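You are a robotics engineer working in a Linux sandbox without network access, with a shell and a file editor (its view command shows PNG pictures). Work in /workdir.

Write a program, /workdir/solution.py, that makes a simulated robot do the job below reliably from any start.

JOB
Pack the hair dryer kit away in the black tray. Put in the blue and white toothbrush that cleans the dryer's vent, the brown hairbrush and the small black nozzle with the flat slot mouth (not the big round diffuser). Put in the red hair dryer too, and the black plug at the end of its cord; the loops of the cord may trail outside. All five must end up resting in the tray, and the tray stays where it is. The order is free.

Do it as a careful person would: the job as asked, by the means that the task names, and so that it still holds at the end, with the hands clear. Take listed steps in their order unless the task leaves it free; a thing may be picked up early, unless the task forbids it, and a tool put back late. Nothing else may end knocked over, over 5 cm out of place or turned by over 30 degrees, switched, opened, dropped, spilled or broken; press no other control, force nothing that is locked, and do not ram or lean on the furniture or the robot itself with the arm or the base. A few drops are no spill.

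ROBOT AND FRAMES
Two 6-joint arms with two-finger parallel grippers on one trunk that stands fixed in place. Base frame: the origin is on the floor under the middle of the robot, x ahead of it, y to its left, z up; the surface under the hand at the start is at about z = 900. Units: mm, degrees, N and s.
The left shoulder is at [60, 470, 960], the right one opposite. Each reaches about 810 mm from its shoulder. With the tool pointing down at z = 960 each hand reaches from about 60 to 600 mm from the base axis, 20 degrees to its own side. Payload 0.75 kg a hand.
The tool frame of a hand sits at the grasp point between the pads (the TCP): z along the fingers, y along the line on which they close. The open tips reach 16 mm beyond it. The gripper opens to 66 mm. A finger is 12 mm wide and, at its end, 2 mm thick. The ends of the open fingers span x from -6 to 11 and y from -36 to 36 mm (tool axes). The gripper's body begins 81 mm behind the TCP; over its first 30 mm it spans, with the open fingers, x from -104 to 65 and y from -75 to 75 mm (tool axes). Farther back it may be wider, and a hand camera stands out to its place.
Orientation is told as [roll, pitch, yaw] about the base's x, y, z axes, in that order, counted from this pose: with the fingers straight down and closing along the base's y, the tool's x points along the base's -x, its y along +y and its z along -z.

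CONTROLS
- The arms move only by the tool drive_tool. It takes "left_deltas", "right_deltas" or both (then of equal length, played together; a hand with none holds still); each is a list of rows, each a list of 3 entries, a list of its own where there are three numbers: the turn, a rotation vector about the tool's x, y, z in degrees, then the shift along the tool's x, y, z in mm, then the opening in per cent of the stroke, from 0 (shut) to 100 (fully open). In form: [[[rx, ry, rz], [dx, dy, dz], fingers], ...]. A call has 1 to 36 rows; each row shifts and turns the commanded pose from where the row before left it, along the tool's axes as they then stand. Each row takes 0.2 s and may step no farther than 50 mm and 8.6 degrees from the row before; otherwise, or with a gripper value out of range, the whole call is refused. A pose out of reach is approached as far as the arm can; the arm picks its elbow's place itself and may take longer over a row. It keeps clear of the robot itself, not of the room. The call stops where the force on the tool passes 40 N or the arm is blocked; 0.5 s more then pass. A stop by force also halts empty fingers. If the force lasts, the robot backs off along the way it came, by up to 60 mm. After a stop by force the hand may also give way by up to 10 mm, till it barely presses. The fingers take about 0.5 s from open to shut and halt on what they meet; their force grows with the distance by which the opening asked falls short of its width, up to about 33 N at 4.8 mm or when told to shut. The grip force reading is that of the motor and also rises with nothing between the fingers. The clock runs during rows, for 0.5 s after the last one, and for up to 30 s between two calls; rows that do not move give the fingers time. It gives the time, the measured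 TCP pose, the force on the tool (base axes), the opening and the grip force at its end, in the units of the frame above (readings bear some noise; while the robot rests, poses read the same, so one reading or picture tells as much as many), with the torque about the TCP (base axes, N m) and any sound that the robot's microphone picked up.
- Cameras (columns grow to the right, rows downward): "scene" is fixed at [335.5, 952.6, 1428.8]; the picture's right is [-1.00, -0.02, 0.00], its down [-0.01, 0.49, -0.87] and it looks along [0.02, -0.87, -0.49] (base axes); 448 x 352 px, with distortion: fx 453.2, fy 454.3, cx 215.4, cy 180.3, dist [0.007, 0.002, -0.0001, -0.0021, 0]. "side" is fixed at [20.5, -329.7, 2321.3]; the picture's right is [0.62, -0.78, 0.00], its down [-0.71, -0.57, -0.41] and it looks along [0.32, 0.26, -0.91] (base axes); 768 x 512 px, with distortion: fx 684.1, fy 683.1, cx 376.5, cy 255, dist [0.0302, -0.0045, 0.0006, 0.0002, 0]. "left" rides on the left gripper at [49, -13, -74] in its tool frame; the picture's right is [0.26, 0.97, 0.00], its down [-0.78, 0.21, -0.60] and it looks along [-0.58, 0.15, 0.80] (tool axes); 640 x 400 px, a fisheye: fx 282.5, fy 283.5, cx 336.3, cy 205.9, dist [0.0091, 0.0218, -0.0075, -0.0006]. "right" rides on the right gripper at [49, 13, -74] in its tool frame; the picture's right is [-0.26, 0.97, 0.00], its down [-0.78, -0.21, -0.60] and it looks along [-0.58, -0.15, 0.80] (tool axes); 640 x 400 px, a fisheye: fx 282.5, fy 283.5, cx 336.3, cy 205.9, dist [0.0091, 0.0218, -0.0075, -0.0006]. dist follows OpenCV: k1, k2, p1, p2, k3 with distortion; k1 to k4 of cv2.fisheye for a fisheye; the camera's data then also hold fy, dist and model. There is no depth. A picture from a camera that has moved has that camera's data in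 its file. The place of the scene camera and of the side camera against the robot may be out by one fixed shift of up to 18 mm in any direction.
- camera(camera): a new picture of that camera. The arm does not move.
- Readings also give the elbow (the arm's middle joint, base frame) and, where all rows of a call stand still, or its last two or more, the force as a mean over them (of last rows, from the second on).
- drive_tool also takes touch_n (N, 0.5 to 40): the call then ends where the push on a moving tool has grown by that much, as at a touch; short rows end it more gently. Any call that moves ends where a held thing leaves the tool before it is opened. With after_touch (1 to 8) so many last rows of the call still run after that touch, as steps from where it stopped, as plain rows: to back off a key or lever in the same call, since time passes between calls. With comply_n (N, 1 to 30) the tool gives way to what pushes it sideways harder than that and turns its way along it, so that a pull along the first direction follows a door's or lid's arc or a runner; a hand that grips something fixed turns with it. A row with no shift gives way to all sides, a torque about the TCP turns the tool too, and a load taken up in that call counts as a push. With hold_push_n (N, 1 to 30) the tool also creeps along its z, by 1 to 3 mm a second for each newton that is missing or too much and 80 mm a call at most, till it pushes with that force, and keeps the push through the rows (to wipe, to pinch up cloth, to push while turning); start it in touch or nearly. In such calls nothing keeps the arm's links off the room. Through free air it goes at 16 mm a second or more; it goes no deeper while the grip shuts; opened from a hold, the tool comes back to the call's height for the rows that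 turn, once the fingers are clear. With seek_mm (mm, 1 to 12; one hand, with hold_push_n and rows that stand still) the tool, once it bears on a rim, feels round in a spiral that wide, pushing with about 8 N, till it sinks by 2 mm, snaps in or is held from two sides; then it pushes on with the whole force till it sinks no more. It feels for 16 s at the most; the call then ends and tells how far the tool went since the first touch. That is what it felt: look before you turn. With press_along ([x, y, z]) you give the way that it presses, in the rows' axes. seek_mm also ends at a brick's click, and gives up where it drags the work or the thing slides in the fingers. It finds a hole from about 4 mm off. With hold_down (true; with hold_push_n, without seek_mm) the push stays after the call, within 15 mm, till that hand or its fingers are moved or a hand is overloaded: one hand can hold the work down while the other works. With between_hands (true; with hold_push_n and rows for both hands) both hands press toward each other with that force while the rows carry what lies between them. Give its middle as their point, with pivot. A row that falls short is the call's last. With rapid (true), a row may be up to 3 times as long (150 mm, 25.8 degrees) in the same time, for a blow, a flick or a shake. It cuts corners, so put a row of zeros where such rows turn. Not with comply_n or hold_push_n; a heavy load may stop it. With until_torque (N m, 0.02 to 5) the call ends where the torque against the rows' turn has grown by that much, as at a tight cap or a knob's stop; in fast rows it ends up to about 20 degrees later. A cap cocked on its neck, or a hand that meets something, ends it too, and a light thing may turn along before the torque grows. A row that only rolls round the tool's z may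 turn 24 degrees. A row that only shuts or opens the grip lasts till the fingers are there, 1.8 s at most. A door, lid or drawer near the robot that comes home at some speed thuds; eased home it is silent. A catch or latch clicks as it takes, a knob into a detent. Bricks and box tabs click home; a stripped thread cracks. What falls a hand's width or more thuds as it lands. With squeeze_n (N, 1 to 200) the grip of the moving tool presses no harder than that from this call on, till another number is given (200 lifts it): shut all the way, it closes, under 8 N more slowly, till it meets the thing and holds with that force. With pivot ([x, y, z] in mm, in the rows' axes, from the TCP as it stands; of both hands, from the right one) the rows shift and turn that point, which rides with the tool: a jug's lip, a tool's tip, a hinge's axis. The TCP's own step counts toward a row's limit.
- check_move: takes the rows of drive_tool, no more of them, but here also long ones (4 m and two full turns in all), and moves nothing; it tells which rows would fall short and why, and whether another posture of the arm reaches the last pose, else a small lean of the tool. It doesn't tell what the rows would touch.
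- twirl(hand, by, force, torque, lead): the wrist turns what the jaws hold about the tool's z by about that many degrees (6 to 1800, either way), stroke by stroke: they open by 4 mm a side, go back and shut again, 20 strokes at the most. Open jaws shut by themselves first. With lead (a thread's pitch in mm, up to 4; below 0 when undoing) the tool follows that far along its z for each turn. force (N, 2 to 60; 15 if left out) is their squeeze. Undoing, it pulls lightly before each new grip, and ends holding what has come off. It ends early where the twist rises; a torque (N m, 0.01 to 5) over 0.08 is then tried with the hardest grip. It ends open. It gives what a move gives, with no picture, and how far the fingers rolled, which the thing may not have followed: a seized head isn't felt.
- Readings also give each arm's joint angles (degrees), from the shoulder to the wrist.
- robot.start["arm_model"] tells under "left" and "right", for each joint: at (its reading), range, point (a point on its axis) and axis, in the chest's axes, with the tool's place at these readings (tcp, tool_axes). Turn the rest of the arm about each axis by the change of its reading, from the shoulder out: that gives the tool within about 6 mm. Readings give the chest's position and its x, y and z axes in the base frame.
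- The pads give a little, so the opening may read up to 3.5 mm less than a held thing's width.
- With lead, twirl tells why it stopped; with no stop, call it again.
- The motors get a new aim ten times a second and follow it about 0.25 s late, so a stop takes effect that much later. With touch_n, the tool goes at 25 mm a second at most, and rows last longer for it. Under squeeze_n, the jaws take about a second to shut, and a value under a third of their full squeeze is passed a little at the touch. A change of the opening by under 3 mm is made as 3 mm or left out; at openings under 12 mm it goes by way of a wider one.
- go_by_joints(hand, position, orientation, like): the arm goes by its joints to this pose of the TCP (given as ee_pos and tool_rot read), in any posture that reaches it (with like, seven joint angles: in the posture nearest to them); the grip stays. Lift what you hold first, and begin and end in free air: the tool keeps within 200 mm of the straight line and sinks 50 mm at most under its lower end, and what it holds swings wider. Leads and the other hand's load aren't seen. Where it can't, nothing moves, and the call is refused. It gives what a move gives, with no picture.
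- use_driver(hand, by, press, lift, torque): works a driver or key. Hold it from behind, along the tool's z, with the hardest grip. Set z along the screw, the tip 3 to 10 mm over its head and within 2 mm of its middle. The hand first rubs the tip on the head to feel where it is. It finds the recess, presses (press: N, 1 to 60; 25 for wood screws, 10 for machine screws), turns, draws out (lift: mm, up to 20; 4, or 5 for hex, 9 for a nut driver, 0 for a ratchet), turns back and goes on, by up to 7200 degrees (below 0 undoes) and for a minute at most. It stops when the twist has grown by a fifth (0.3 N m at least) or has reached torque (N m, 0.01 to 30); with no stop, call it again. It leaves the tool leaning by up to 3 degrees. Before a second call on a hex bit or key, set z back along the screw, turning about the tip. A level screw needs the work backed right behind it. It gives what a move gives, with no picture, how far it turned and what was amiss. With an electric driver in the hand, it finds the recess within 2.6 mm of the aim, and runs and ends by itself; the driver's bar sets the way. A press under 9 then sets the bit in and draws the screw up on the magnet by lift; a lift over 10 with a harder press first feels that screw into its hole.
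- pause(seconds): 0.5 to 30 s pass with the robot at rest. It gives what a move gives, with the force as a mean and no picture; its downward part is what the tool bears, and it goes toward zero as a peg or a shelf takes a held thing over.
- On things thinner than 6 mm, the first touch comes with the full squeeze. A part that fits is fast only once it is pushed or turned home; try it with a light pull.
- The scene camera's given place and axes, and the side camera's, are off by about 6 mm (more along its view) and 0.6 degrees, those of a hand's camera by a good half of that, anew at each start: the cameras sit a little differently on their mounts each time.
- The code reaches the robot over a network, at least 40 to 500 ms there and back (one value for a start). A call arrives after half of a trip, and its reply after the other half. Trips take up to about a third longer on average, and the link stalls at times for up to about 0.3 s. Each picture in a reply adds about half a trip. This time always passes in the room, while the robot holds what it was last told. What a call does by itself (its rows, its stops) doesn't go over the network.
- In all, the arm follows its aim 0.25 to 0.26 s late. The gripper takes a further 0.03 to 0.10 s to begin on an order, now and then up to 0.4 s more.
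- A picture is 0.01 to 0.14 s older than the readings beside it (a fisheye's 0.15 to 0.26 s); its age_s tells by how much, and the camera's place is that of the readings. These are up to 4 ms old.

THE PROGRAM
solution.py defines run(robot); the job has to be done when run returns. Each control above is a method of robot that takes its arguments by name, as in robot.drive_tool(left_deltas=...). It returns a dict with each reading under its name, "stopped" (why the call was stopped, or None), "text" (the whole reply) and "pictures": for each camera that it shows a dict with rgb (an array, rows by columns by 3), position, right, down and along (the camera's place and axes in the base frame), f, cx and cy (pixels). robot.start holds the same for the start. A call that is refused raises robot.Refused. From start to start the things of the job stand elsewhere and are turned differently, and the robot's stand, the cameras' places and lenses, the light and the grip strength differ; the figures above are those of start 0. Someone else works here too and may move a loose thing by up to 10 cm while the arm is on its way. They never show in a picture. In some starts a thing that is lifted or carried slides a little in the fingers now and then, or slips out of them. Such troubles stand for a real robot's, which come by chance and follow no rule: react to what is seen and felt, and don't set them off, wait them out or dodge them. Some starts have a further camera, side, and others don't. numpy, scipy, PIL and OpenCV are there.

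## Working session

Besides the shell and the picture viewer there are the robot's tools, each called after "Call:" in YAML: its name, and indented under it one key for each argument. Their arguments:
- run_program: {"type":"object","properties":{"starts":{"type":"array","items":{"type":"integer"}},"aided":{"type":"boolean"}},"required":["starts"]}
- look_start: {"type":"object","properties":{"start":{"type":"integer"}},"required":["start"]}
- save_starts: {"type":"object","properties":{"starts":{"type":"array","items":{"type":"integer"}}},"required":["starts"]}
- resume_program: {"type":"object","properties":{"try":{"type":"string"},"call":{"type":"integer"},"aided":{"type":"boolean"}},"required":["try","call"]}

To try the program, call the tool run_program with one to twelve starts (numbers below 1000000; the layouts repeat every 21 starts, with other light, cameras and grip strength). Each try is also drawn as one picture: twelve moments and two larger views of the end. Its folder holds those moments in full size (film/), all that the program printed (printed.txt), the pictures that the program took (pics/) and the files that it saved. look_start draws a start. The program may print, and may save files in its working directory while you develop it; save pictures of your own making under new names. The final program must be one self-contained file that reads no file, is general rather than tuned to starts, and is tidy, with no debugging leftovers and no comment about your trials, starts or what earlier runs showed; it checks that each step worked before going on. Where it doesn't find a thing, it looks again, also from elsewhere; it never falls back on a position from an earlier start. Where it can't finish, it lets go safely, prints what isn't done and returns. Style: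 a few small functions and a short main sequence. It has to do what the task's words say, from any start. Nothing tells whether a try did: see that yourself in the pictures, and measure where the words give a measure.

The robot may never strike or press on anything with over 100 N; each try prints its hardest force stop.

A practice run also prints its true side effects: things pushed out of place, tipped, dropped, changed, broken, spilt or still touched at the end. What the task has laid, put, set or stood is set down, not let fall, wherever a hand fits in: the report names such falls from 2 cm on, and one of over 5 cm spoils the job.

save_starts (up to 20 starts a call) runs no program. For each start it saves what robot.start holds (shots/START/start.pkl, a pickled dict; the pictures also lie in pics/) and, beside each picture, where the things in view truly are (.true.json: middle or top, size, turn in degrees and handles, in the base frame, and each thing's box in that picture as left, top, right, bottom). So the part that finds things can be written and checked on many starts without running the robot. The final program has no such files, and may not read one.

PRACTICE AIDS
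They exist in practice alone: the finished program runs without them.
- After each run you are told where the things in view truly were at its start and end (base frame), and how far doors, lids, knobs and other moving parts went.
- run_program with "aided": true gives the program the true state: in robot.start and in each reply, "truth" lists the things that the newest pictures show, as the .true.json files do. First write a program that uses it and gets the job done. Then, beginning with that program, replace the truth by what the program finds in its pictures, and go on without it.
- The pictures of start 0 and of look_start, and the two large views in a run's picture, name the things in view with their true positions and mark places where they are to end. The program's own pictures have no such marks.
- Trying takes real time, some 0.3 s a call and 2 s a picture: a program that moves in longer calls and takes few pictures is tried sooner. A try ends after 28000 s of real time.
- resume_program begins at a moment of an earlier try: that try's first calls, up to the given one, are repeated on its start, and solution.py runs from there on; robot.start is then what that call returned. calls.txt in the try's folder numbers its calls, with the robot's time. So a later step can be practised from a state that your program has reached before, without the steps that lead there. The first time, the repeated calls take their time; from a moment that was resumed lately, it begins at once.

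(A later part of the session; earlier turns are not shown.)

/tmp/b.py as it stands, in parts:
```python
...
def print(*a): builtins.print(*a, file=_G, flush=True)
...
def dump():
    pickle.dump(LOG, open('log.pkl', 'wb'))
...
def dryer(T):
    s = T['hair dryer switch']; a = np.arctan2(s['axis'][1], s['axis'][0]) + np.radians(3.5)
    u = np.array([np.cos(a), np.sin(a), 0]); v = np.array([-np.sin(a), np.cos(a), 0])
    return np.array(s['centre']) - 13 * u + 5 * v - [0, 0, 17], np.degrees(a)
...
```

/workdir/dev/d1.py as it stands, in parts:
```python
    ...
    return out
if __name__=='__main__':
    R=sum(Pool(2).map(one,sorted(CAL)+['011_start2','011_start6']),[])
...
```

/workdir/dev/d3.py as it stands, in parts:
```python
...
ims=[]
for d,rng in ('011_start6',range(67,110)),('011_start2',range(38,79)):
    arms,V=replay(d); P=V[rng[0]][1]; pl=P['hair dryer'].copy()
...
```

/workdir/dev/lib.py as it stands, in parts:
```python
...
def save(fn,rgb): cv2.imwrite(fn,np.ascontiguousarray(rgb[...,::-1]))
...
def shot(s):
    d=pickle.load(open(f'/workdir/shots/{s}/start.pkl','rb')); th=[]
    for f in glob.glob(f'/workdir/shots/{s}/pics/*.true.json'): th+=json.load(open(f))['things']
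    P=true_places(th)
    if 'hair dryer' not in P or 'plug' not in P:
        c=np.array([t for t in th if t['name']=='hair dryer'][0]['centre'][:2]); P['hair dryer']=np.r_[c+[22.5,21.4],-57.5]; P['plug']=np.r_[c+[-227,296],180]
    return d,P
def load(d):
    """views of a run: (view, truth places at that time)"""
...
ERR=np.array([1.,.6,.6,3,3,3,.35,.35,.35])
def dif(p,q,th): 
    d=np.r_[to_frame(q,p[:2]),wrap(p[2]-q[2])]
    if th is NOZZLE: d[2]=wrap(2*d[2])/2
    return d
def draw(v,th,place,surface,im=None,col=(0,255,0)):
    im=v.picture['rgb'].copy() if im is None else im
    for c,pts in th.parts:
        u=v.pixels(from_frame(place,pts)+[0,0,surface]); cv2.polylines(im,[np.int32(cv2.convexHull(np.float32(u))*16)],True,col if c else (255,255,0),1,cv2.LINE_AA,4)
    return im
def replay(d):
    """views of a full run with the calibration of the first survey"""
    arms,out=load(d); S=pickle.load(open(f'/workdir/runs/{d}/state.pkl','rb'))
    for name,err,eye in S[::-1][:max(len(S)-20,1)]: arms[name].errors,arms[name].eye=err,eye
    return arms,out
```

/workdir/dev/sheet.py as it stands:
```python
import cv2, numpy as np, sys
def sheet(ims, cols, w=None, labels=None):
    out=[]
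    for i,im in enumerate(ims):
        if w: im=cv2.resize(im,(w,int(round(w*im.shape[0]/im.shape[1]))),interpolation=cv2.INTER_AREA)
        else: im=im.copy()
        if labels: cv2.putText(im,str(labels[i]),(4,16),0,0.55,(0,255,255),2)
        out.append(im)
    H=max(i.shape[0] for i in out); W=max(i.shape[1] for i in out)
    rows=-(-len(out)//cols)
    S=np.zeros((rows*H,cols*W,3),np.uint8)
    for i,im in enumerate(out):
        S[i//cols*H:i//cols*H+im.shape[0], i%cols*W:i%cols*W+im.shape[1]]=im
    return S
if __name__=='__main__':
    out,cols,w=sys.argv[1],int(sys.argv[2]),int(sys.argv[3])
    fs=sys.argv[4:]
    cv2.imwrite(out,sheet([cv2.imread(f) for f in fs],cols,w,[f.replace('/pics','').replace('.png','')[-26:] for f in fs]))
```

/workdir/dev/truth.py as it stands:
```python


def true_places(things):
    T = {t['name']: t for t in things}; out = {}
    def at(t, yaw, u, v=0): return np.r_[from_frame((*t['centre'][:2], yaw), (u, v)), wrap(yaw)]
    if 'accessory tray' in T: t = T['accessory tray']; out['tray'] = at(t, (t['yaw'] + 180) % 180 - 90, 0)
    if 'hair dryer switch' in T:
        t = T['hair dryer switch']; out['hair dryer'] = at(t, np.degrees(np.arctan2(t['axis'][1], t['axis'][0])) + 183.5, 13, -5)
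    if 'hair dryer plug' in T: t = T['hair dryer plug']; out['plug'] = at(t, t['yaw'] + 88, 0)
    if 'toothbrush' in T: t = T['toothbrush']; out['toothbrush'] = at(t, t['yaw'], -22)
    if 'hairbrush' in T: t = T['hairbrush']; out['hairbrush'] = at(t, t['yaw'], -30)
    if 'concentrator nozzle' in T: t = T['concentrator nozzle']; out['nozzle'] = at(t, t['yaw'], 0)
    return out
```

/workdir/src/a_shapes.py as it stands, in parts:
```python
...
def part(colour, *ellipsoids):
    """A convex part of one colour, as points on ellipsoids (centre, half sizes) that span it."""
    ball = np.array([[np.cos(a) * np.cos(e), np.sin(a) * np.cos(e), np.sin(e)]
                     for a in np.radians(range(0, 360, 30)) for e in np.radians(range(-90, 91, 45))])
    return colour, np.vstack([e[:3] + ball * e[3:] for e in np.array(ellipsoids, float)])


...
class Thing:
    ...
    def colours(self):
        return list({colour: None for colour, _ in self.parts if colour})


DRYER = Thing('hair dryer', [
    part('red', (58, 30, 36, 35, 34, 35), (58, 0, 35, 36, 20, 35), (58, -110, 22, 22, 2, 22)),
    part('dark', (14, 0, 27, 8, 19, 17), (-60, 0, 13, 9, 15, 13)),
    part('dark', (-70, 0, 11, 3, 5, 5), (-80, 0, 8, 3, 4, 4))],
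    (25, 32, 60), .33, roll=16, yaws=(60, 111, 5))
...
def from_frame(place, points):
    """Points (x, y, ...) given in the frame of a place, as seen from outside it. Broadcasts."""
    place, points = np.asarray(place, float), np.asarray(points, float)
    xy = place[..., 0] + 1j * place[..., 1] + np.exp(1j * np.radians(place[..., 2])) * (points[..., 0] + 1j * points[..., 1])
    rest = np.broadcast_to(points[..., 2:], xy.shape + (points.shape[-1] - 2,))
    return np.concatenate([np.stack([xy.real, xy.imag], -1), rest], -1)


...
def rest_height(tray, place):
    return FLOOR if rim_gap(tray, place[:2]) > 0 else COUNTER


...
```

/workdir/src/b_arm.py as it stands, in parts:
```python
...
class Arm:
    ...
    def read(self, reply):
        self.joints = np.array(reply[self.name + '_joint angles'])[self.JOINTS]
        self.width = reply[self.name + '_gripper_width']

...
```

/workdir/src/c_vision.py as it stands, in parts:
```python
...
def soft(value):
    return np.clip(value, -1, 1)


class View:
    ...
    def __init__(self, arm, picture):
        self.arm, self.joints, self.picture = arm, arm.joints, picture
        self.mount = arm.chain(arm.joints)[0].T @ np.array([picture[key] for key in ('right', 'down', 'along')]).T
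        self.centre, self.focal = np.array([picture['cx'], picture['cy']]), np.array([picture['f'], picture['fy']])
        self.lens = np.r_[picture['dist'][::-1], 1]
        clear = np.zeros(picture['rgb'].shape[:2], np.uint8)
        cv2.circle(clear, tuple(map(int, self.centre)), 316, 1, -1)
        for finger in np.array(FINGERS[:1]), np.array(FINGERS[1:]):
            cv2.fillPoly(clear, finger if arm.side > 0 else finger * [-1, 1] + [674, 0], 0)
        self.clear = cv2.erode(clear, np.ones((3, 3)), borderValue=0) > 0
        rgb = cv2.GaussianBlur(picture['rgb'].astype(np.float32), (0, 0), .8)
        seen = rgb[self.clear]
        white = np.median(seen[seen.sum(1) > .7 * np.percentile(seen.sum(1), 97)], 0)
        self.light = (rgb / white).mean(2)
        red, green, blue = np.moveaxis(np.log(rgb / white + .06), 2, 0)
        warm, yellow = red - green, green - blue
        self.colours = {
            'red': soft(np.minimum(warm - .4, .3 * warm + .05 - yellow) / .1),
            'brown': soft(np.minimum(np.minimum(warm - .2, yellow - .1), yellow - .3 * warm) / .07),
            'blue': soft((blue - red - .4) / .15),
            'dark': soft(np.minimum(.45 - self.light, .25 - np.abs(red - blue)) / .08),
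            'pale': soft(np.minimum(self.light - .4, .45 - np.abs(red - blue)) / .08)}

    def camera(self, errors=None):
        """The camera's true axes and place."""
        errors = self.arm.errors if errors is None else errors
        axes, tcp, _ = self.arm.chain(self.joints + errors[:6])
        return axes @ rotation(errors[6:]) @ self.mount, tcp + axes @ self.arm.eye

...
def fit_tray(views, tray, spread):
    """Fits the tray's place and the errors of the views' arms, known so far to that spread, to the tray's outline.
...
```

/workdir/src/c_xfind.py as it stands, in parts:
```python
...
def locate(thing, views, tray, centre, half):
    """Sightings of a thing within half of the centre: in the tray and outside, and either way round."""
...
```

View /workdir/v/a.png

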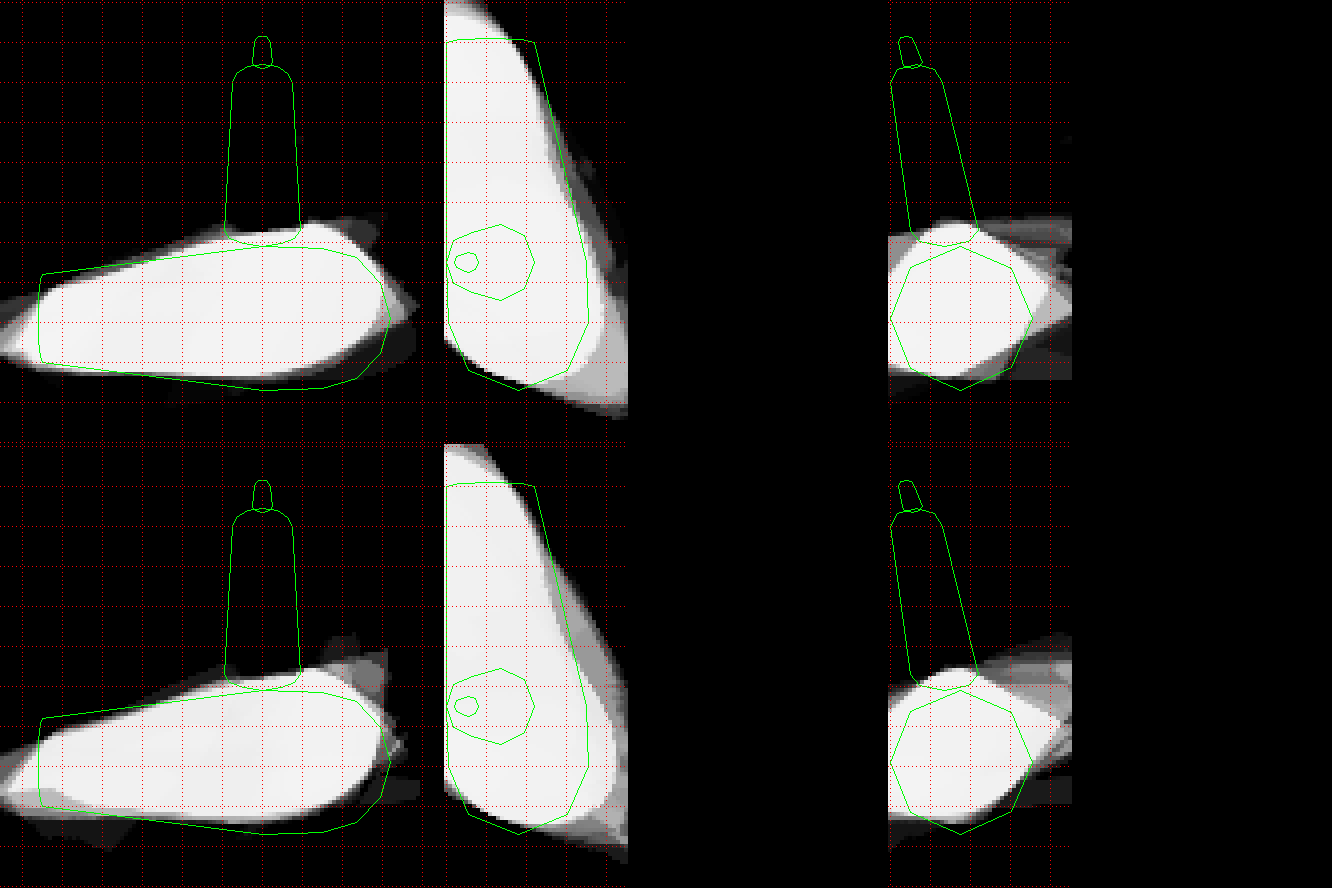

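```bash
cd /workdir/dev; cat > d4.py <<'EOF'
from lib import *
from multiprocessing import Pool
CAL=pickle.load(open('cal.pkl','rb'))
M={'old':DRYER,
'new':replace(DRYER,parts=[part('red',(46,22,37,36,36,36),(50,-5,35,35,15,35),(65,-100,19,18,2,18)),part('dark',(8,0,27,6,19,17),(-60,0,13,9,15,13)),DRYER.parts[2]]),
'two':replace(DRYER,parts=[part('red',(46,22,36,35,36,35),(50,-5,34,34,15,34),(57,-50,26,24,2,24)),part('red',(57,-50,26,24,2,24),(65,-100,20,19,2,19)),part('dark',(8,0,27,6,19,17),(-60,0,13,9,15,13)),DRYER.parts[2]])}
def one(d):
    if d in CAL:
        arms,V=load(d); t,C=CAL[d]
        for n,a in arms.items(): a.errors,a.eye=C[n]
        sets=[[20],[21]] if len(V)>21 else []
    else:
        arms,V=replay(d); t,n=fit_tray([v for v,_ in V[:20]],V[0][1]['tray'],ERR/1e3)
        sets=[[20],[21],[22],[24],[25],[31,32],[48,49,50,51,53,54,55]] if d[-1]=='2' else [[20],[21],[22,23],[24],[25],[26],[27,28],[29],[67,68,69,70]]
    txt=''; ims=[]
    for s in sets:
        P=V[s[-1]][1]; txt+=f'{d[-3:]} {str(s[:2]):9s}'
        for k,th in M.items():
            f=sorted(locate(th,[V[i][0] for i in s],t,P['hair dryer'],60),key=rank)[0]; txt+=f' | {str(dif(f.place,P["hair dryer"],th)):22s} {f.score:.2f}'
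        ims.append(draw(V[s[0]][0],th,f.place,rest_height(t,f.place))[:300,120:520])
        txt+='\n'
    return txt,ims
if __name__=='__main__':
    R=Pool(2).map(one,sorted(CAL)+['011_start2','011_start6']); print(''.join(r[0] for r in R))
    save('/workdir/v/a.png',sheet([im for r in R[:2]+R[-2:] for im in r[1]],5,300))
EOF
export OMP_NUM_THREADS=1; time python d4.py
```

```text
105 [20]      | [ 9.2 -4.1  1.3]       0.46 | [16.2 -6.2 -2.7]       0.51 | [18.2 -6.9 -2.7]       0.50
105 [21]      | [ 5.1 -5.  -0.7]       0.39 | [12.6 -6.3 -2.7]       0.45 | [14.9 -8.3 -4.7]       0.47
108 [20]      | [ 0.5 11.  -0.7]       0.51 | [ 8.3 10.1 -2.7]       0.56 | [ 8.4  9.4 -4.7]       0.49
108 [21]      | [ 0.5  9.2 -2.7]       0.49 | [ 8.   7.9 -4.7]       0.53 | [ 7.6  8.2 -4.7]       0.46
109 [20]      | [-3.3  0.4 -2.7]       0.52 | [ 3.3 -0.4 -2.7]       0.56 | [ 5.1 -0.3 -2.7]       0.50
109 [21]      | [-1.3  0.8 -2.7]       0.48 | [ 7.1 -1.  -4.7]       0.48 | [12.2 -1.3 -6.7]       0.40
113 [20]      | [-3.7 20.2 -0.7]       0.53 | [ 3.  19.5 -0.7]       0.54 | [ 4.  18.2 -4.7]       0.45
113 [21]      | [-4.1 20.5 -0.7]       0.45 | [ 1.  20.1 -0.7]       0.46 | [ 1.3 18.7 -2.7]       0.40
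114 [20]      | [-2.4 17.6  1.3]       0.53 | [ 4.7 16.6 -0.7]       0.56 | [ 5.5 16.  -0.7]       0.50
114 [21]      | [-8.9 17.6  1.3]       0.46 | [-2.2 16.9  1.3]       0.52 | [-0.8 13.6 -2.7]       0.49
121 [20]      | [-5.3 -0.8 -4.7]       0.50 | [ 2.8 -1.2 -4.7]       0.55 | [ 3.2 -1.5 -4.7]       0.51
121 [21]      | [-7.6  0.1 -6.7]       0.44 | [ 0.8 -0.5 -4.7]       0.49 | [ 2.  -2.5 -6.7]       0.48
123 [20]      | [-2.9 13.1 -0.7]       0.50 | [ 4.  11.7 -2.7]       0.55 | [ 5.3 12.  -0.7]       0.50
123 [21]      | [-3.6 13.  -0.7]       0.49 | [ 4.  11.7 -2.7]       0.54 | [ 4.  11.7 -2.7]       0.48
rt2 [20]      | [-5.2 10.4 -0.7]       0.52 | [ 1.3  7.5 -4.7]       0.56 | [ 3.1  7.5 -4.7]       0.51
rt2 [21]      | [-4.2  9.2 -2.7]       0.39 | [ 1.6  9.  -0.7]       0.41 | [ 1.   8.9 -2.7]       0.44
rt2 [22]      | [-13.8   5.3 -12.7]    0.34 | [ 1.9  9.5 -0.7]       0.41 | [ 1.5  9.7 -0.7]       0.42
rt2 [24]      | [-13.7   4.6 -12.7]    0.36 | [ 1.5  9.7 -0.7]       0.43 | [ 1.5  9.7 -0.7]       0.43
rt2 [25]      | [-3.  10.2  3.3]       0.53 | [ 2.5  6.7 -4.7]       0.54 | [ 6.4  5.4 -4.7]       0.56
rt2 [31, 32]  | [-4.5  8.4 -4. ]       0.42 | [ 3.4  8.9 -4. ]       0.43 | [ 5.9  6.7 -6. ]       0.37
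rt2 [48, 49]  | [-2.8  7.5  4.8]       0.41 | [ 4.7  8.7 -3.2]       0.39 | [ 4.5  9.2 -3.2]       0.38
rt6 [20]      | [ 7.1 -1.  -4.7]       0.52 | [14.7 -1.1 -4.7]       0.50 | [12.2 -1.3 -4.7]       0.41
rt6 [21]      | [ 5.8 -0.2 -0.7]       0.42 | [13.5 -2.1 -4.7]       0.44 | [12.6 -1.6 -4.7]       0.44
rt6 [22, 23]  | [-2.4  5.5 -2.7]       0.45 | [8.6 5.3 1.3]          0.48 | [10.3  3.9  3.3]       0.41
rt6 [24]      | [-17.4  -6.4  13.3]    0.41 | [-4.5  4.1  1.3]       0.44 | [-5.6 -8.4  3.3]       0.47
rt6 [25]      | [-13.3  -1.9  11.3]    0.39 | [ -4.4 -10.1   3.3]    0.39 | [ -5.5 -10.    3.3]    0.43
rt6 [26]      | [-10.9 -10.1   7.3]    0.35 | [-2.6 -2.8  1.3]       0.40 | [-2.7 -3.9  3.3]       0.41
rt6 [27, 28]  | [-21.4 -14.2  18. ]    0.37 | [ -5.3 -11.3   4. ]    0.36 | [ -8.2 -11.2   6. ]    0.41
rt6 [29]      | [-9.9 -8.1  8. ]       0.37 | [ -1.5 -11.    2. ]    0.44 | [ -1.8 -10.6   2. ]    0.48
rt6 [67, 68]  | [-7.3 -9.4  6.9]       0.54 | [0.6 1.3 0.9]          0.50 | [1.6 1.6 0.9]          0.50

real	0m48.268s
user	0m57.180s
sys	0m1.656s
```

View /workdir/v/a.png

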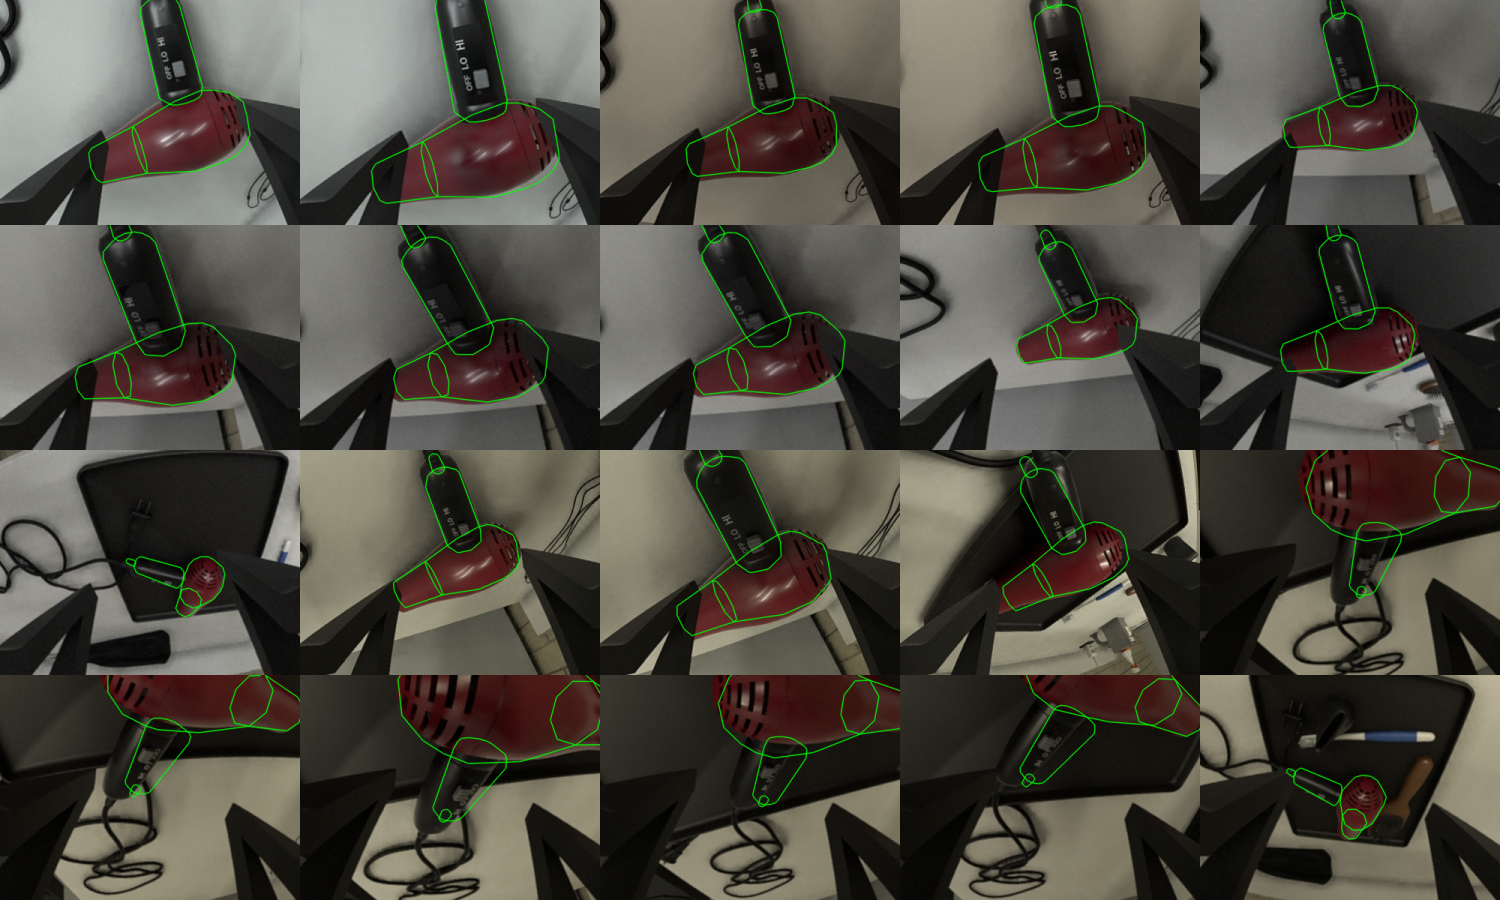

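```bash
cd /workdir/dev; cat > d1.py <<'EOF'
from lib import *
from multiprocessing import Pool
CAL=pickle.load(open('cal.pkl','rb'))
def border(v,mask):
    m=np.uint8(mask&v.clear); 
    b=(cv2.dilate(m,cv2.getStructuringElement(cv2.MORPH_CROSS,(3,3)))>m)&(cv2.erode(np.uint8(v.clear),np.ones((9,9)),borderValue=0)>0)
    r,c=np.nonzero(b); return np.c_[c,r].astype(float)
def one(d):
    if d in CAL:
        arms,V=load(d); t,C=CAL[d]
        for n,a in arms.items(): a.errors,a.eye=C[n]
        groups=[(d,[14,15,20,21])] if len(V)>21 else []
    else:
        arms,V=replay(d)
        groups=[(d,[6,7,20,21,22,24,25]),(d+'t',range(38,79))] if d[-1]=='2' else [(d,[7,13,20,21]),(d+'u',range(27,51)),(d+'t',range(67,91))]
    out=[]
    for g,ids in groups:
      P0=V[ids[-1]][1]['hair dryer']; z=rest_height(V[0][1]['tray'],P0)
      for i in ids:
        v,P=V[i]
        red=cv2.morphologyEx(np.uint8((v.colours['red']>0)&v.clear),cv2.MORPH_CLOSE,np.ones((9,9)))
        n,lab,st,_=cv2.connectedComponentsWithStats(red)
        if n<2: continue
        k=1+st[1:,4].argmax()
        if st[k,4]<2000: continue
        m=np.zeros_like(red); cv2.drawContours(m,cv2.findContours(np.uint8(lab==k),cv2.RETR_EXTERNAL,cv2.CHAIN_APPROX_NONE)[0],-1,1,-1)
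        B=border(v,m>0)
        dark=cv2.morphologyEx(np.uint8(v.light<.4),cv2.MORPH_CLOSE,np.ones((3,3)))>0
        H=border(v,dark) if z==900 else np.zeros((0,2))
        ax,eye=v.camera()
        out.append(dict(d=g,i=i,P=P0,z=z,B=B[::2],H=H,ax=ax,eye=eye,c=v.centre,f=v.focal,lens=v.lens,rgb=v.picture['rgb'],area=st[k,4]))
    return out
if __name__=='__main__':
    R=sum(Pool(2).map(one,sorted(CAL)+['011_start2','011_start6']),[])
    pickle.dump(R,open('/tmp/dryer.pkl','wb')); print(len(R))
EOF
export OMP_NUM_THREADS=1; python d1.py
cat > d2.py <<'EOF'
from lib import *
R=pickle.load(open('/tmp/dryer.pkl','rb')); runs=sorted({r['d'] for r in R})
ball=np.array([[np.cos(a)*np.cos(e),np.sin(a)*np.cos(e),np.sin(e)] for a in np.radians(range(0,360,30)) for e in np.radians(range(-90,91,45))])
def px(r,p):
    rays=(p-r['eye'])@r['ax']; ac=np.linalg.norm(rays[:,:2],axis=1,keepdims=True); an=np.arctan2(ac,rays[:,2:])
    return r['c']+r['f']*rays[:,:2]/ac*an*np.polyval(r['lens'],an**2)
def sd(u,B):
    e=ConvexHull(u).equations; return (B@e[:,:2].T+e[:,2]).max(1)
def pts(E): return np.vstack([e[:3]+ball*e[3:] for e in np.reshape(E,(-1,6))])
E0=np.array([(46,22,36,35,36,35),(50,-5,34,34,15,34),(57,-50,26,24,2,24),(65,-100,20,19,2,19),(8,0,27,6,19,17),(-60,0,13,9,15,13)],float); N=E0.size
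def place(r,x): return r['P']+np.r_[x[N:].reshape(-1,3)[runs.index(r['d'])]]
def U(r,x,E): return px(r,from_frame(place(r,x),pts(E))+[0,0,r['z']])
def res(x,sel=None):
    E=x[:N].reshape(-1,6); o=[]
    for r in R:
        w=200/np.sqrt(r['area'])/3; a,b,h=U(r,x,E[:3]),U(r,x,E[2:4]),U(r,x,E[4:])
        if sel:
            B=r['B']; r['b']=B[(np.abs(np.minimum(sd(a,B),sd(b,B)))<sel)&(sd(h,B)>5)]
            H=r['H']; r['h']=H[(np.abs(sd(h,H))<sel)&(sd(a,H)>6)&(sd(U(r,x,[(-74,0,11,8,8,8)]),H)>3)][::2] if len(H) else H
        o.append((np.minimum(sd(a,r['b']),sd(b,r['b']))-.5)*w)
        if len(r['h']): o.append((sd(h,r['h'])-.5)*w)
    pr=(E-E0)/1.; pr[4:,1]*=60; pr[4:,0]*=3
    return np.r_[np.concatenate(o),pr.ravel(),x[N:]/2]
x=np.r_[E0.ravel(),np.zeros(3*len(runs))]
for sel in 30,15,8:
    res(x,sel); s=least_squares(res,x,loss='soft_l1',f_scale=1,max_nfev=8,x_scale=1.); x=s.x; print(np.median(abs(s.fun)),len(s.fun))
print(x[:N].reshape(-1,6)); print(*zip(runs,x[N:].reshape(-1,3)),sep='\n')
ims=[]
for r in sorted(R,key=lambda r:-r['area'])[:60:3]:
    im=np.uint8(255*(r['rgb']/255)**.6); E=x[:N].reshape(-1,6)
    for e in E[:3],E[2:4],E[4:]:
        u=U(r,x,e); cv2.polylines(im,[np.int32(cv2.convexHull(np.float32(u))*16)],True,(0,255,0),1,cv2.LINE_AA,4)
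    ims.append(im[:300,80:560])
save('/workdir/v/a.png',sheet(ims,4,380))
EOF
time python d2.py
```

```text
85
1.8635334727698918 13649
1.427181263253691 12632
1.0034404025365429 10785
[[  49.3   24.5   33.8   35.5   35.9   30.7]
 [  54.2   -5.5   30.9   36.9   19.2   36.2]
 [  61.5  -52.    24.9   27.9    1.4   24.8]
 [  70.1 -106.4   17.9   19.8    2.7   17.2]
 [  16.2    0.3   25.8    4.9   18.7   26.7]
 [ -61.4    0.8   14.    28.    15.6   12.1]]
('010_start105', array([  2.3, -10.4,   0.5]))
('010_start108', array([12.8,  0.9, -1.9]))
('010_start109', array([ 3.1, -1.8, -2.3]))
('010_start113', array([4.4, 4.1, 4. ]))
('010_start114', array([1.8, 3.1, 5.9]))
('010_start121', array([ 2.4, -0.2, -1.9]))
('010_start123', array([11.3,  5.8, -1.1]))
('011_start2', array([ 9.5,  0.8, -2.7]))
('011_start2t', array([-5.5,  2.6, -0.5]))
('011_start6', array([  6.4, -13.8,  -5.2]))
('011_start6t', array([-2.1, -4. , -1.2]))
('011_start6u', array([-2.3, -3.6, -1.7]))
real	0m35.166s
user	0m34.117s
sys	0m0.298s
```

View /workdir/v/a.png

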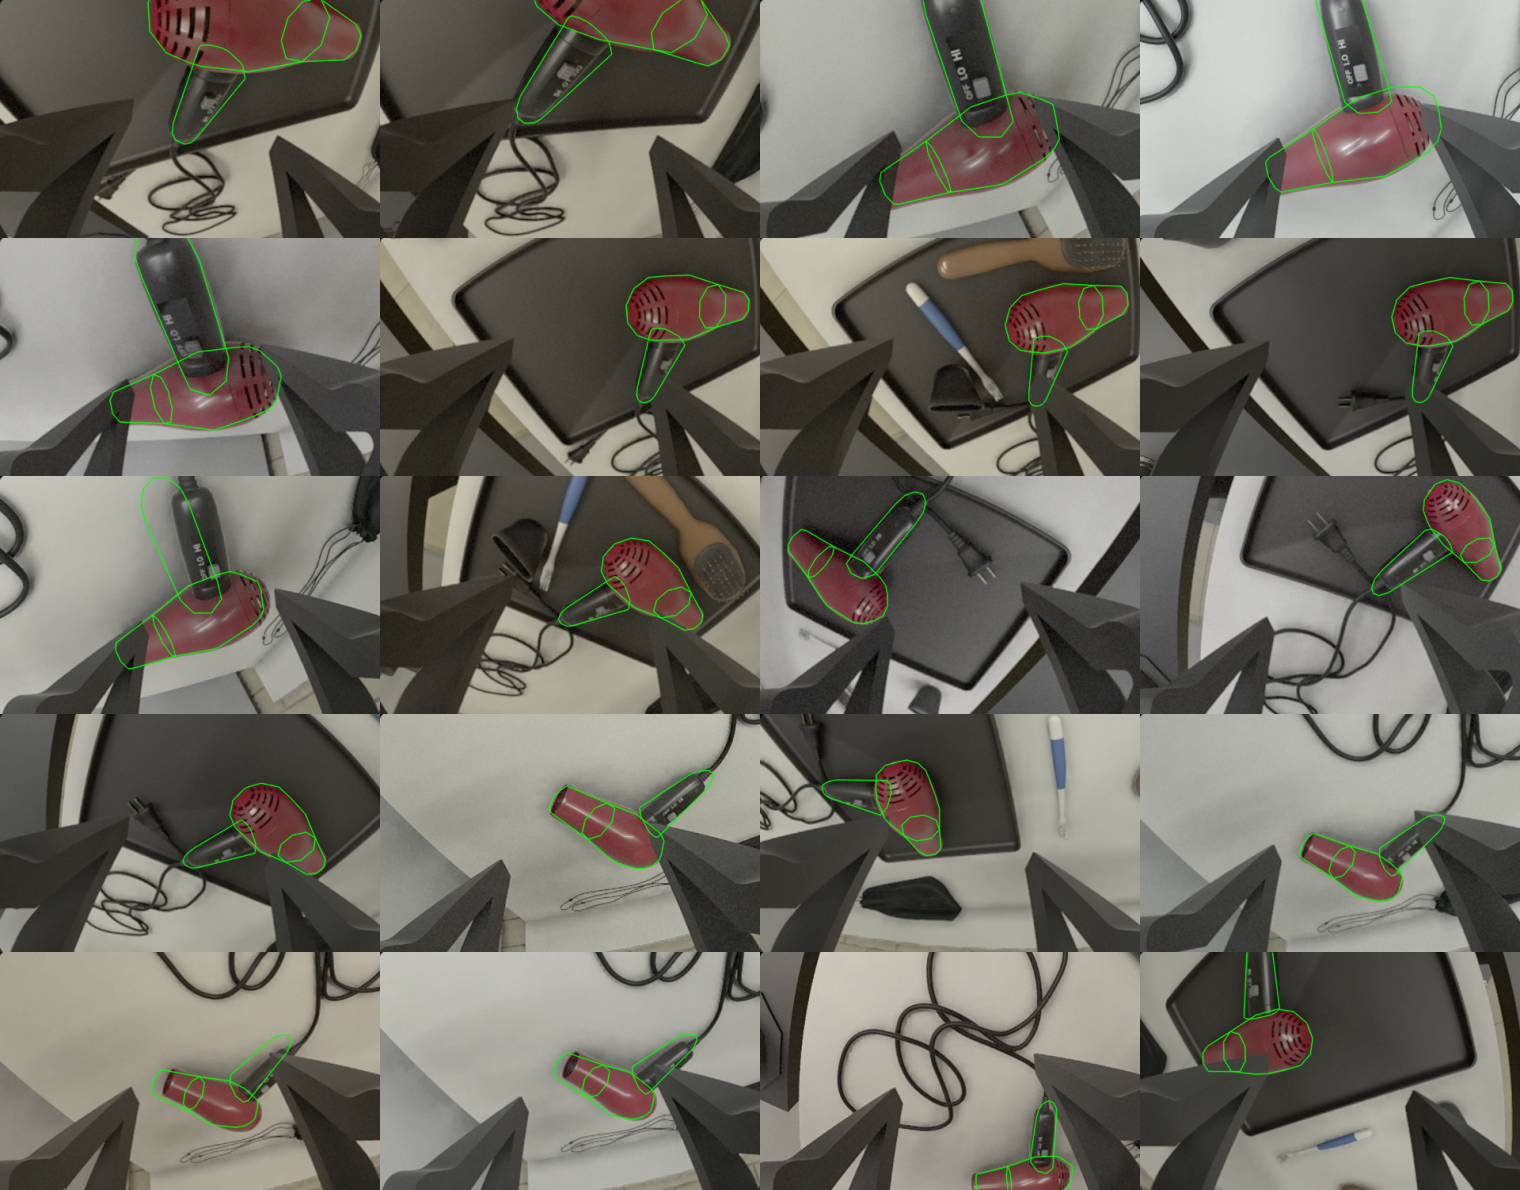

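```bash
cd /workdir/dev; python - <<'EOF'
import re
s=open('d4.py').read()
a=s.index("M={"); b=s.index("def one")
s=s[:a]+"""M={'a':replace(DRYER,parts=[part('red',(48,24,33,35,36,32),(53,-5,31,35,18,32),(68,-104,18,19,2,18)),part('dark',(12,0,27,6,19,17),(-60,0,13,9,15,13)),DRYER.parts[2]]),
'b':replace(DRYER,parts=[part('red',(50,24,33,35,36,32),(55,-5,31,35,18,32),(70,-104,18,19,2,18)),part('dark',(14,0,27,6,19,17),(-62,0,14,9,16,14)),part('dark', (-72, 0, 12, 3, 5, 5), (-84, 0, 9, 3, 4, 4))]),
'c':replace(DRYER,parts=[part('red',(50,24,33,35,36,32),(55,-5,31,35,18,32),(70,-104,18,19,2,18)),part('dark',(14,0,27,6,19,17),(-30,0,21,9,19,17),(-64,0,15,9,15,14)),part('dark', (-74, 0, 13, 3, 5, 5), (-86, 0, 11, 3, 4, 4))])}
"""+s[b:]
open('d4.py','w').write(s)
EOF
export OMP_NUM_THREADS=1; time python d4.py
```

```text
105 [20]      | [15.5 -6.4 -2.7]       0.55 | [13.4 -6.8 -2.7]       0.54 | [13.7 -8.2 -2.7]       0.53
105 [21]      | [11.8 -7.6 -4.7]       0.51 | [10.1 -8.3 -4.7]       0.50 | [ 9.6 -9.1 -2.7]       0.49
108 [20]      | [10.7  9.2 -4.7]       0.53 | [ 8.7  9.9 -4.7]       0.53 | [ 7.7  9.3 -4.7]       0.53
108 [21]      | [11.2  8.2 -6.7]       0.48 | [ 9.   8.5 -4.7]       0.49 | [10.1  6.6 -6.7]       0.49
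109 [20]      | [ 6.2 -0.4 -4.7]       0.54 | [ 4.2 -0.9 -4.7]       0.54 | [ 2.8 -1.2 -2.7]       0.53
109 [21]      | [ 13.4  -3.2 -10.7]    0.42 | [ 10.3  -4.3 -10.7]    0.42 | [ 10.1  -4.7 -10.7]    0.42
113 [20]      | [ 9.3 20.1 -2.7]       0.47 | [ 7.5 20.1 -2.7]       0.49 | [ 6.7 18.8 -2.7]       0.48
113 [21]      | [17.6 22.   3.3]       0.31 | [-2.  19.1 -2.7]       0.31 | [-1.  17.9 -2.7]       0.30
114 [20]      | [ 7.6 16.5 -2.7]       0.54 | [ 6.  15.8 -2.7]       0.54 | [ 6.  15.8 -2.7]       0.54
114 [21]      | [ 0.9 14.3 -4.7]       0.49 | [-1.2 13.8 -4.7]       0.48 | [-0.6 12.9 -2.7]       0.48
121 [20]      | [ 3.6 -1.7 -4.7]       0.55 | [ 2.1 -1.3 -4.7]       0.55 | [ 2.1 -1.3 -4.7]       0.53
121 [21]      | [ 2.  -2.5 -6.7]       0.51 | [ 0.5 -2.1 -6.7]       0.50 | [-0.1 -2.9 -6.7]       0.49
123 [20]      | [ 4.  11.7 -2.7]       0.56 | [ 2.4 12.1 -2.7]       0.56 | [ 1.9 11.3 -2.7]       0.56
123 [21]      | [ 6.  12.2 -2.7]       0.53 | [ 4.  11.7 -2.7]       0.53 | [ 4.  11.7 -2.7]       0.52
rt2 [20]      | [ 6.7  7.6 -4.7]       0.52 | [ 4.6  7.2 -4.7]       0.53 | [ 4.6  9.  -8.7]       0.52
rt2 [21]      | [-0.6  9.3 -0.7]       0.41 | [-2.4  9.3 -2.7]       0.41 | [ 4.6  9.  -2.7]       0.40
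rt2 [22]      | [-1.8 10.1 -0.7]       0.40 | [ 3.2  8.7 -2.7]       0.41 | [-3.1 10.9 -2.7]       0.40
rt2 [24]      | [-1.6 10.5  1.3]       0.38 | [ 3.7  9.5 -2.7]       0.40 | [ 4.4  9.6 -2.7]       0.40
rt2 [25]      | [ 8.5  5.8 -4.7]       0.57 | [ 7.2  6.6 -4.7]       0.58 | [ 6.7  7.6 -4.7]       0.56
rt2 [31, 32]  | [ 5.2  8.6 -4. ]       0.40 | [ 4.   8.7 -4. ]       0.40 | [ 5.  9. -6.]          0.40
rt2 [48, 49]  | [ 4.   7.9 -3.2]       0.45 | [ 2.   8.8 -3.2]       0.46 | [ 2.   8.8 -3.2]       0.46
rt6 [20]      | [ 8.2 -1.1 -4.7]       0.38 | [ 7.5 -1.3 -4.7]       0.39 | [21.5 -5.4 -8.7]       0.42
rt6 [21]      | [ 9.3 -1.2 -2.7]       0.40 | [ 8.4 -1.8 -4.7]       0.40 | [ 6.1  0.2 -0.7]       0.37
rt6 [22, 23]  | [ 10.1   4.4 -28.7]    0.35 | [  7.9   4.5 -26.7]    0.36 | [  7.1   3.6 -28.7]    0.35
rt6 [24]      | [-6.6 -6.1  1.3]       0.50 | [-10.3  -7.7   3.3]    0.50 | [-10.3  -7.7   3.3]    0.50
rt6 [25]      | [-8.1 -8.9  3.3]       0.43 | [-10.2 -10.4   3.3]    0.43 | [-10.2 -10.4   3.3]    0.43
rt6 [26]      | [-5.4 -5.1  1.3]       0.43 | [-8.2 -6.3  1.3]       0.43 | [-8.6 -5.3  1.3]       0.43
rt6 [27, 28]  | [-13.1 -12.6   6. ]    0.39 | [-16.9 -15.2   8. ]    0.40 | [-14.7 -12.9   6. ]    0.41
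rt6 [29]      | [ -5.3 -10.2   2. ]    0.47 | [ -7.8 -10.9   2. ]    0.46 | [ -6.9 -10.5   2. ]    0.46
rt6 [67, 68]  | [-1.9  0.9 -1.1]       0.54 | [-4.4  0.6 -1.1]       0.54 | [-3.8  1.9 -1.1]       0.54

real	0m50.845s
user	1m1.609s
sys	0m1.386s
```

View /workdir/v/a.png

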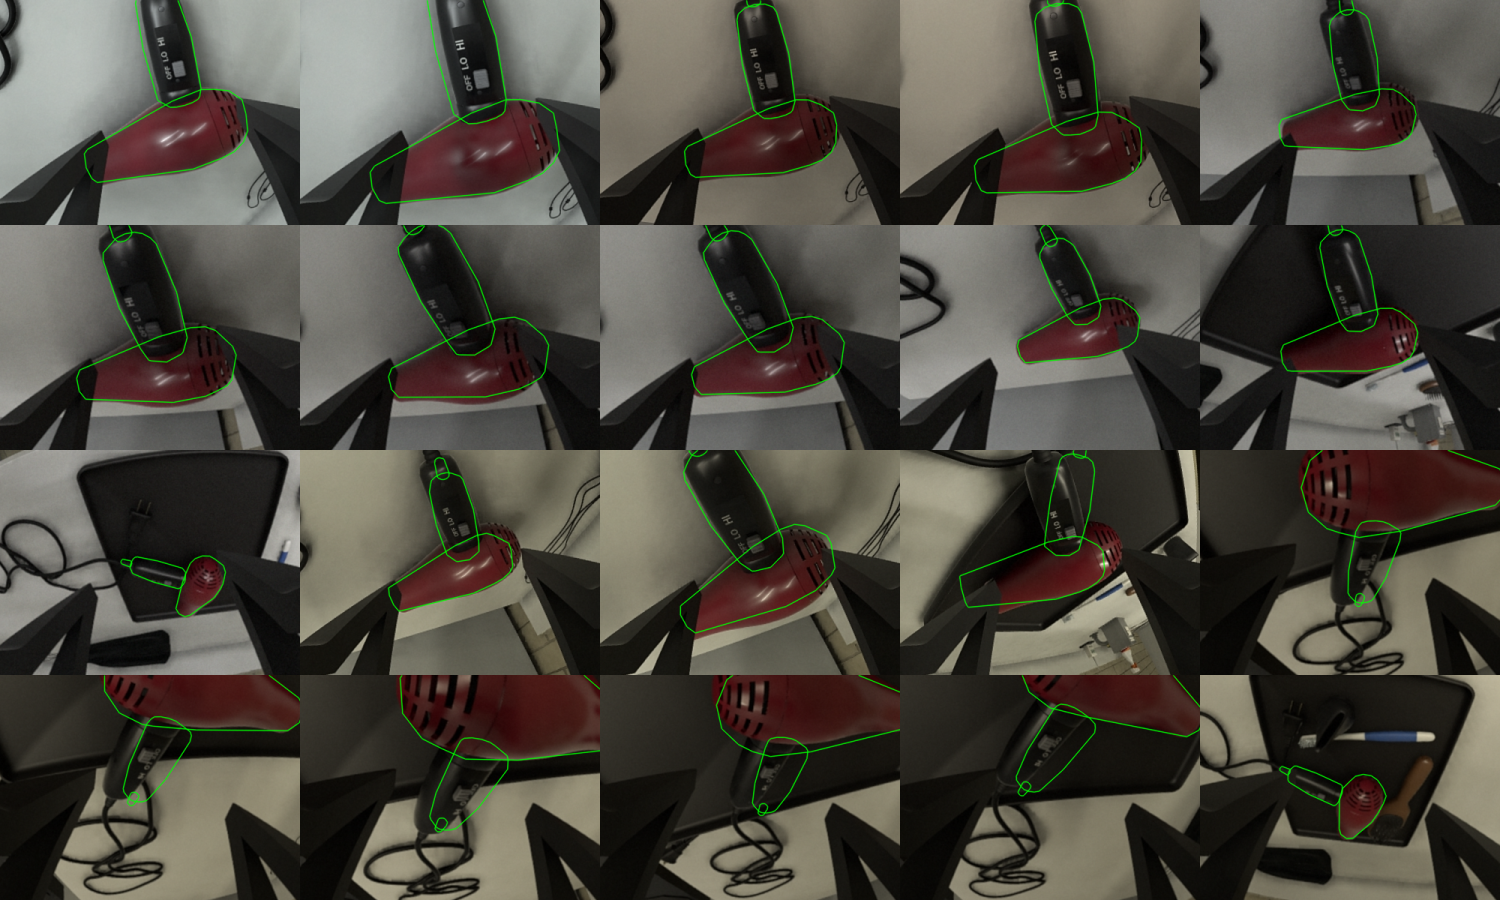

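```bash
cd /workdir; python - <<'EOF'
s=open('src/c_vision.py').read()
s=s.replace("""'red': soft(np.minimum(warm - .4, .3 * warm + .05 - yellow) / .1),""","""'red': cv2.morphologyEx(soft(np.minimum(warm - .4, .3 * warm + .05 - yellow) / .1), cv2.MORPH_CLOSE, np.ones((11, 11))),""")
open('src/c_vision.py','w').write(s)
s=open('dev/d4.py').read()
a=s.index("M={"); b=s.index("def one")
s=s[:a]+"""H=[part('dark',(12,0,27,6,19,17),(-61,0,14,9,15,14)),part('dark', (-71, 0, 12, 3, 5, 5), (-82, 0, 9, 3, 4, 4))]
M={'a':replace(DRYER,parts=[part('red',(48,24,33,35,36,32),(53,-5,31,35,18,32),(68,-104,18,19,2,18))]+H),
'b':replace(DRYER,parts=[part('red',(48,23,36,36,36,36),(52,-5,34,36,16,34),(67,-102,19,19,2,19))]+H),
'c':replace(DRYER,parts=[part('red',(49,25,35,37,37,35),(54,-5,33,37,18,34),(68,-104,19,20,2,19))]+H)}
"""+s[b:]
open('dev/d4.py','w').write(s)
EOF
cd dev; export OMP_NUM_THREADS=1; time python d4.py
```

```text
105 [20]      | [15.5 -6.4 -2.7]       0.56 | [13.4 -5.  -0.7]       0.54 | [12.3 -4.9 -0.7]       0.54
105 [21]      | [11.8 -7.6 -4.7]       0.52 | [ 9.3 -5.9 -0.7]       0.48 | [ 5.6 -4.2  3.3]       0.47
108 [20]      | [10.7  9.2 -4.7]       0.54 | [ 6.5 10.1 -2.7]       0.58 | [ 5.5  9.5 -4.7]       0.58
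108 [21]      | [11.2  8.2 -4.7]       0.49 | [ 7.9  8.6 -4.7]       0.54 | [ 5.7  8.8 -4.7]       0.55
109 [20]      | [ 5.4  0.1 -2.7]       0.54 | [ 0.7  0.2 -2.7]       0.57 | [ 0.   0.  -2.7]       0.58
109 [21]      | [ 12.8  -4.1 -10.7]    0.43 | [ 6.2 -0.4 -4.7]       0.49 | [ 5.1 -0.3 -4.7]       0.50
113 [20]      | [ 9.3 20.1 -2.7]       0.49 | [ 2.  18.9 -2.7]       0.55 | [ 0.9 19.  -2.7]       0.56
113 [21]      | [17.6 22.   3.3]       0.32 | [-2.6 20.1 -0.7]       0.48 | [-2.9 21.4  1.3]       0.47
114 [20]      | [ 7.6 16.5 -2.7]       0.55 | [ 3.  15.9 -2.7]       0.58 | [ 1.8 16.7 -0.7]       0.59
114 [21]      | [ 0.9 14.3 -4.7]       0.49 | [-4.5 17.1  1.3]       0.51 | [-5.6 17.2 -0.7]       0.50
121 [20]      | [ 3.6 -1.7 -4.7]       0.56 | [ 0.8 -0.5 -2.7]       0.55 | [-0.5 -0.8 -4.7]       0.55
121 [21]      | [ 2.  -2.5 -6.7]       0.51 | [-1.8 -0.  -2.7]       0.49 | [-2.6  0.5 -2.7]       0.49
123 [20]      | [ 4.  11.7 -2.7]       0.57 | [ 1.6 12.6 -2.7]       0.58 | [ 0.6 12.1 -2.7]       0.57
123 [21]      | [ 6.  12.2 -2.7]       0.55 | [ 2.4 12.1 -2.7]       0.56 | [ 0.6 12.1 -2.7]       0.56
rt2 [20]      | [ 6.7  7.6 -4.7]       0.53 | [-0.3  7.9 -4.7]       0.57 | [-2.7  5.9 -6.7]       0.58
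rt2 [21]      | [-0.6  9.3 -2.7]       0.43 | [-0.9  8.9 -2.7]       0.45 | [-0.9  8.9 -2.7]       0.44
rt2 [22]      | [-1.8 10.1 -0.7]       0.42 | [-1.8 10.1 -0.7]       0.42 | [-1.8 10.1 -0.7]       0.42
rt2 [24]      | [ 1.9  9.5 -0.7]       0.40 | [-1.8 10.1 -0.7]       0.44 | [-2.3 10.4 -0.7]       0.44
rt2 [25]      | [ 8.5  5.8 -4.7]       0.59 | [ 2.6  7.8 -4.7]       0.60 | [ 0.7  8.5 -2.7]       0.62
rt2 [31, 32]  | [ 5.2  8.6 -4. ]       0.42 | [ 4.   8.7 -4. ]       0.46 | [ 3.9  9.1 -4. ]       0.48
rt2 [48, 49]  | [ 3.6  8.8 -3.2]       0.47 | [ 3.   9.1 -3.2]       0.45 | [-0.6  3.   0.8]       0.47
rt6 [20]      | [ 8.2 -1.1 -4.7]       0.41 | [15.4 -1.  -4.7]       0.54 | [14.7 -1.1 -4.7]       0.56
rt6 [21]      | [ 9.3 -1.2 -2.7]       0.42 | [ 9.3 -1.2 -2.7]       0.47 | [ 7.5  0.5 -0.7]       0.46
rt6 [22, 23]  | [7.5 2.7 1.3]          0.39 | [ 5.8  4.1 -0.7]       0.49 | [ 5.   4.9 -2.7]       0.50
rt6 [24]      | [-6.6 -6.1  1.3]       0.51 | [-4.3 -4.   1.3]       0.47 | [-7.7 -6.1  3.3]       0.47
rt6 [25]      | [-6.4 -6.6  1.3]       0.45 | [-5.  -6.   1.3]       0.41 | [-4.4 -2.4 -0.7]       0.42
rt6 [26]      | [-6.8 -5.7  1.3]       0.44 | [-4.5 -3.6  1.3]       0.42 | [-6.  -3.7  1.3]       0.41
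rt6 [27, 28]  | [-15.3 -14.9   8. ]    0.40 | [-14.  -14.2   8. ]    0.39 | [-5.7 -4.2  2. ]       0.42
rt6 [29]      | [ -5.3 -10.2   2. ]    0.48 | [ -4.7 -10.4   2. ]    0.45 | [-5.9 -6.   2. ]       0.45
rt6 [67, 68]  | [-1.9  0.9 -1.1]       0.55 | [-1.   2.8 -1.1]       0.55 | [-3.2 -0.  -1.1]       0.58

real	0m47.655s
user	0m57.552s
sys	0m1.348s
```

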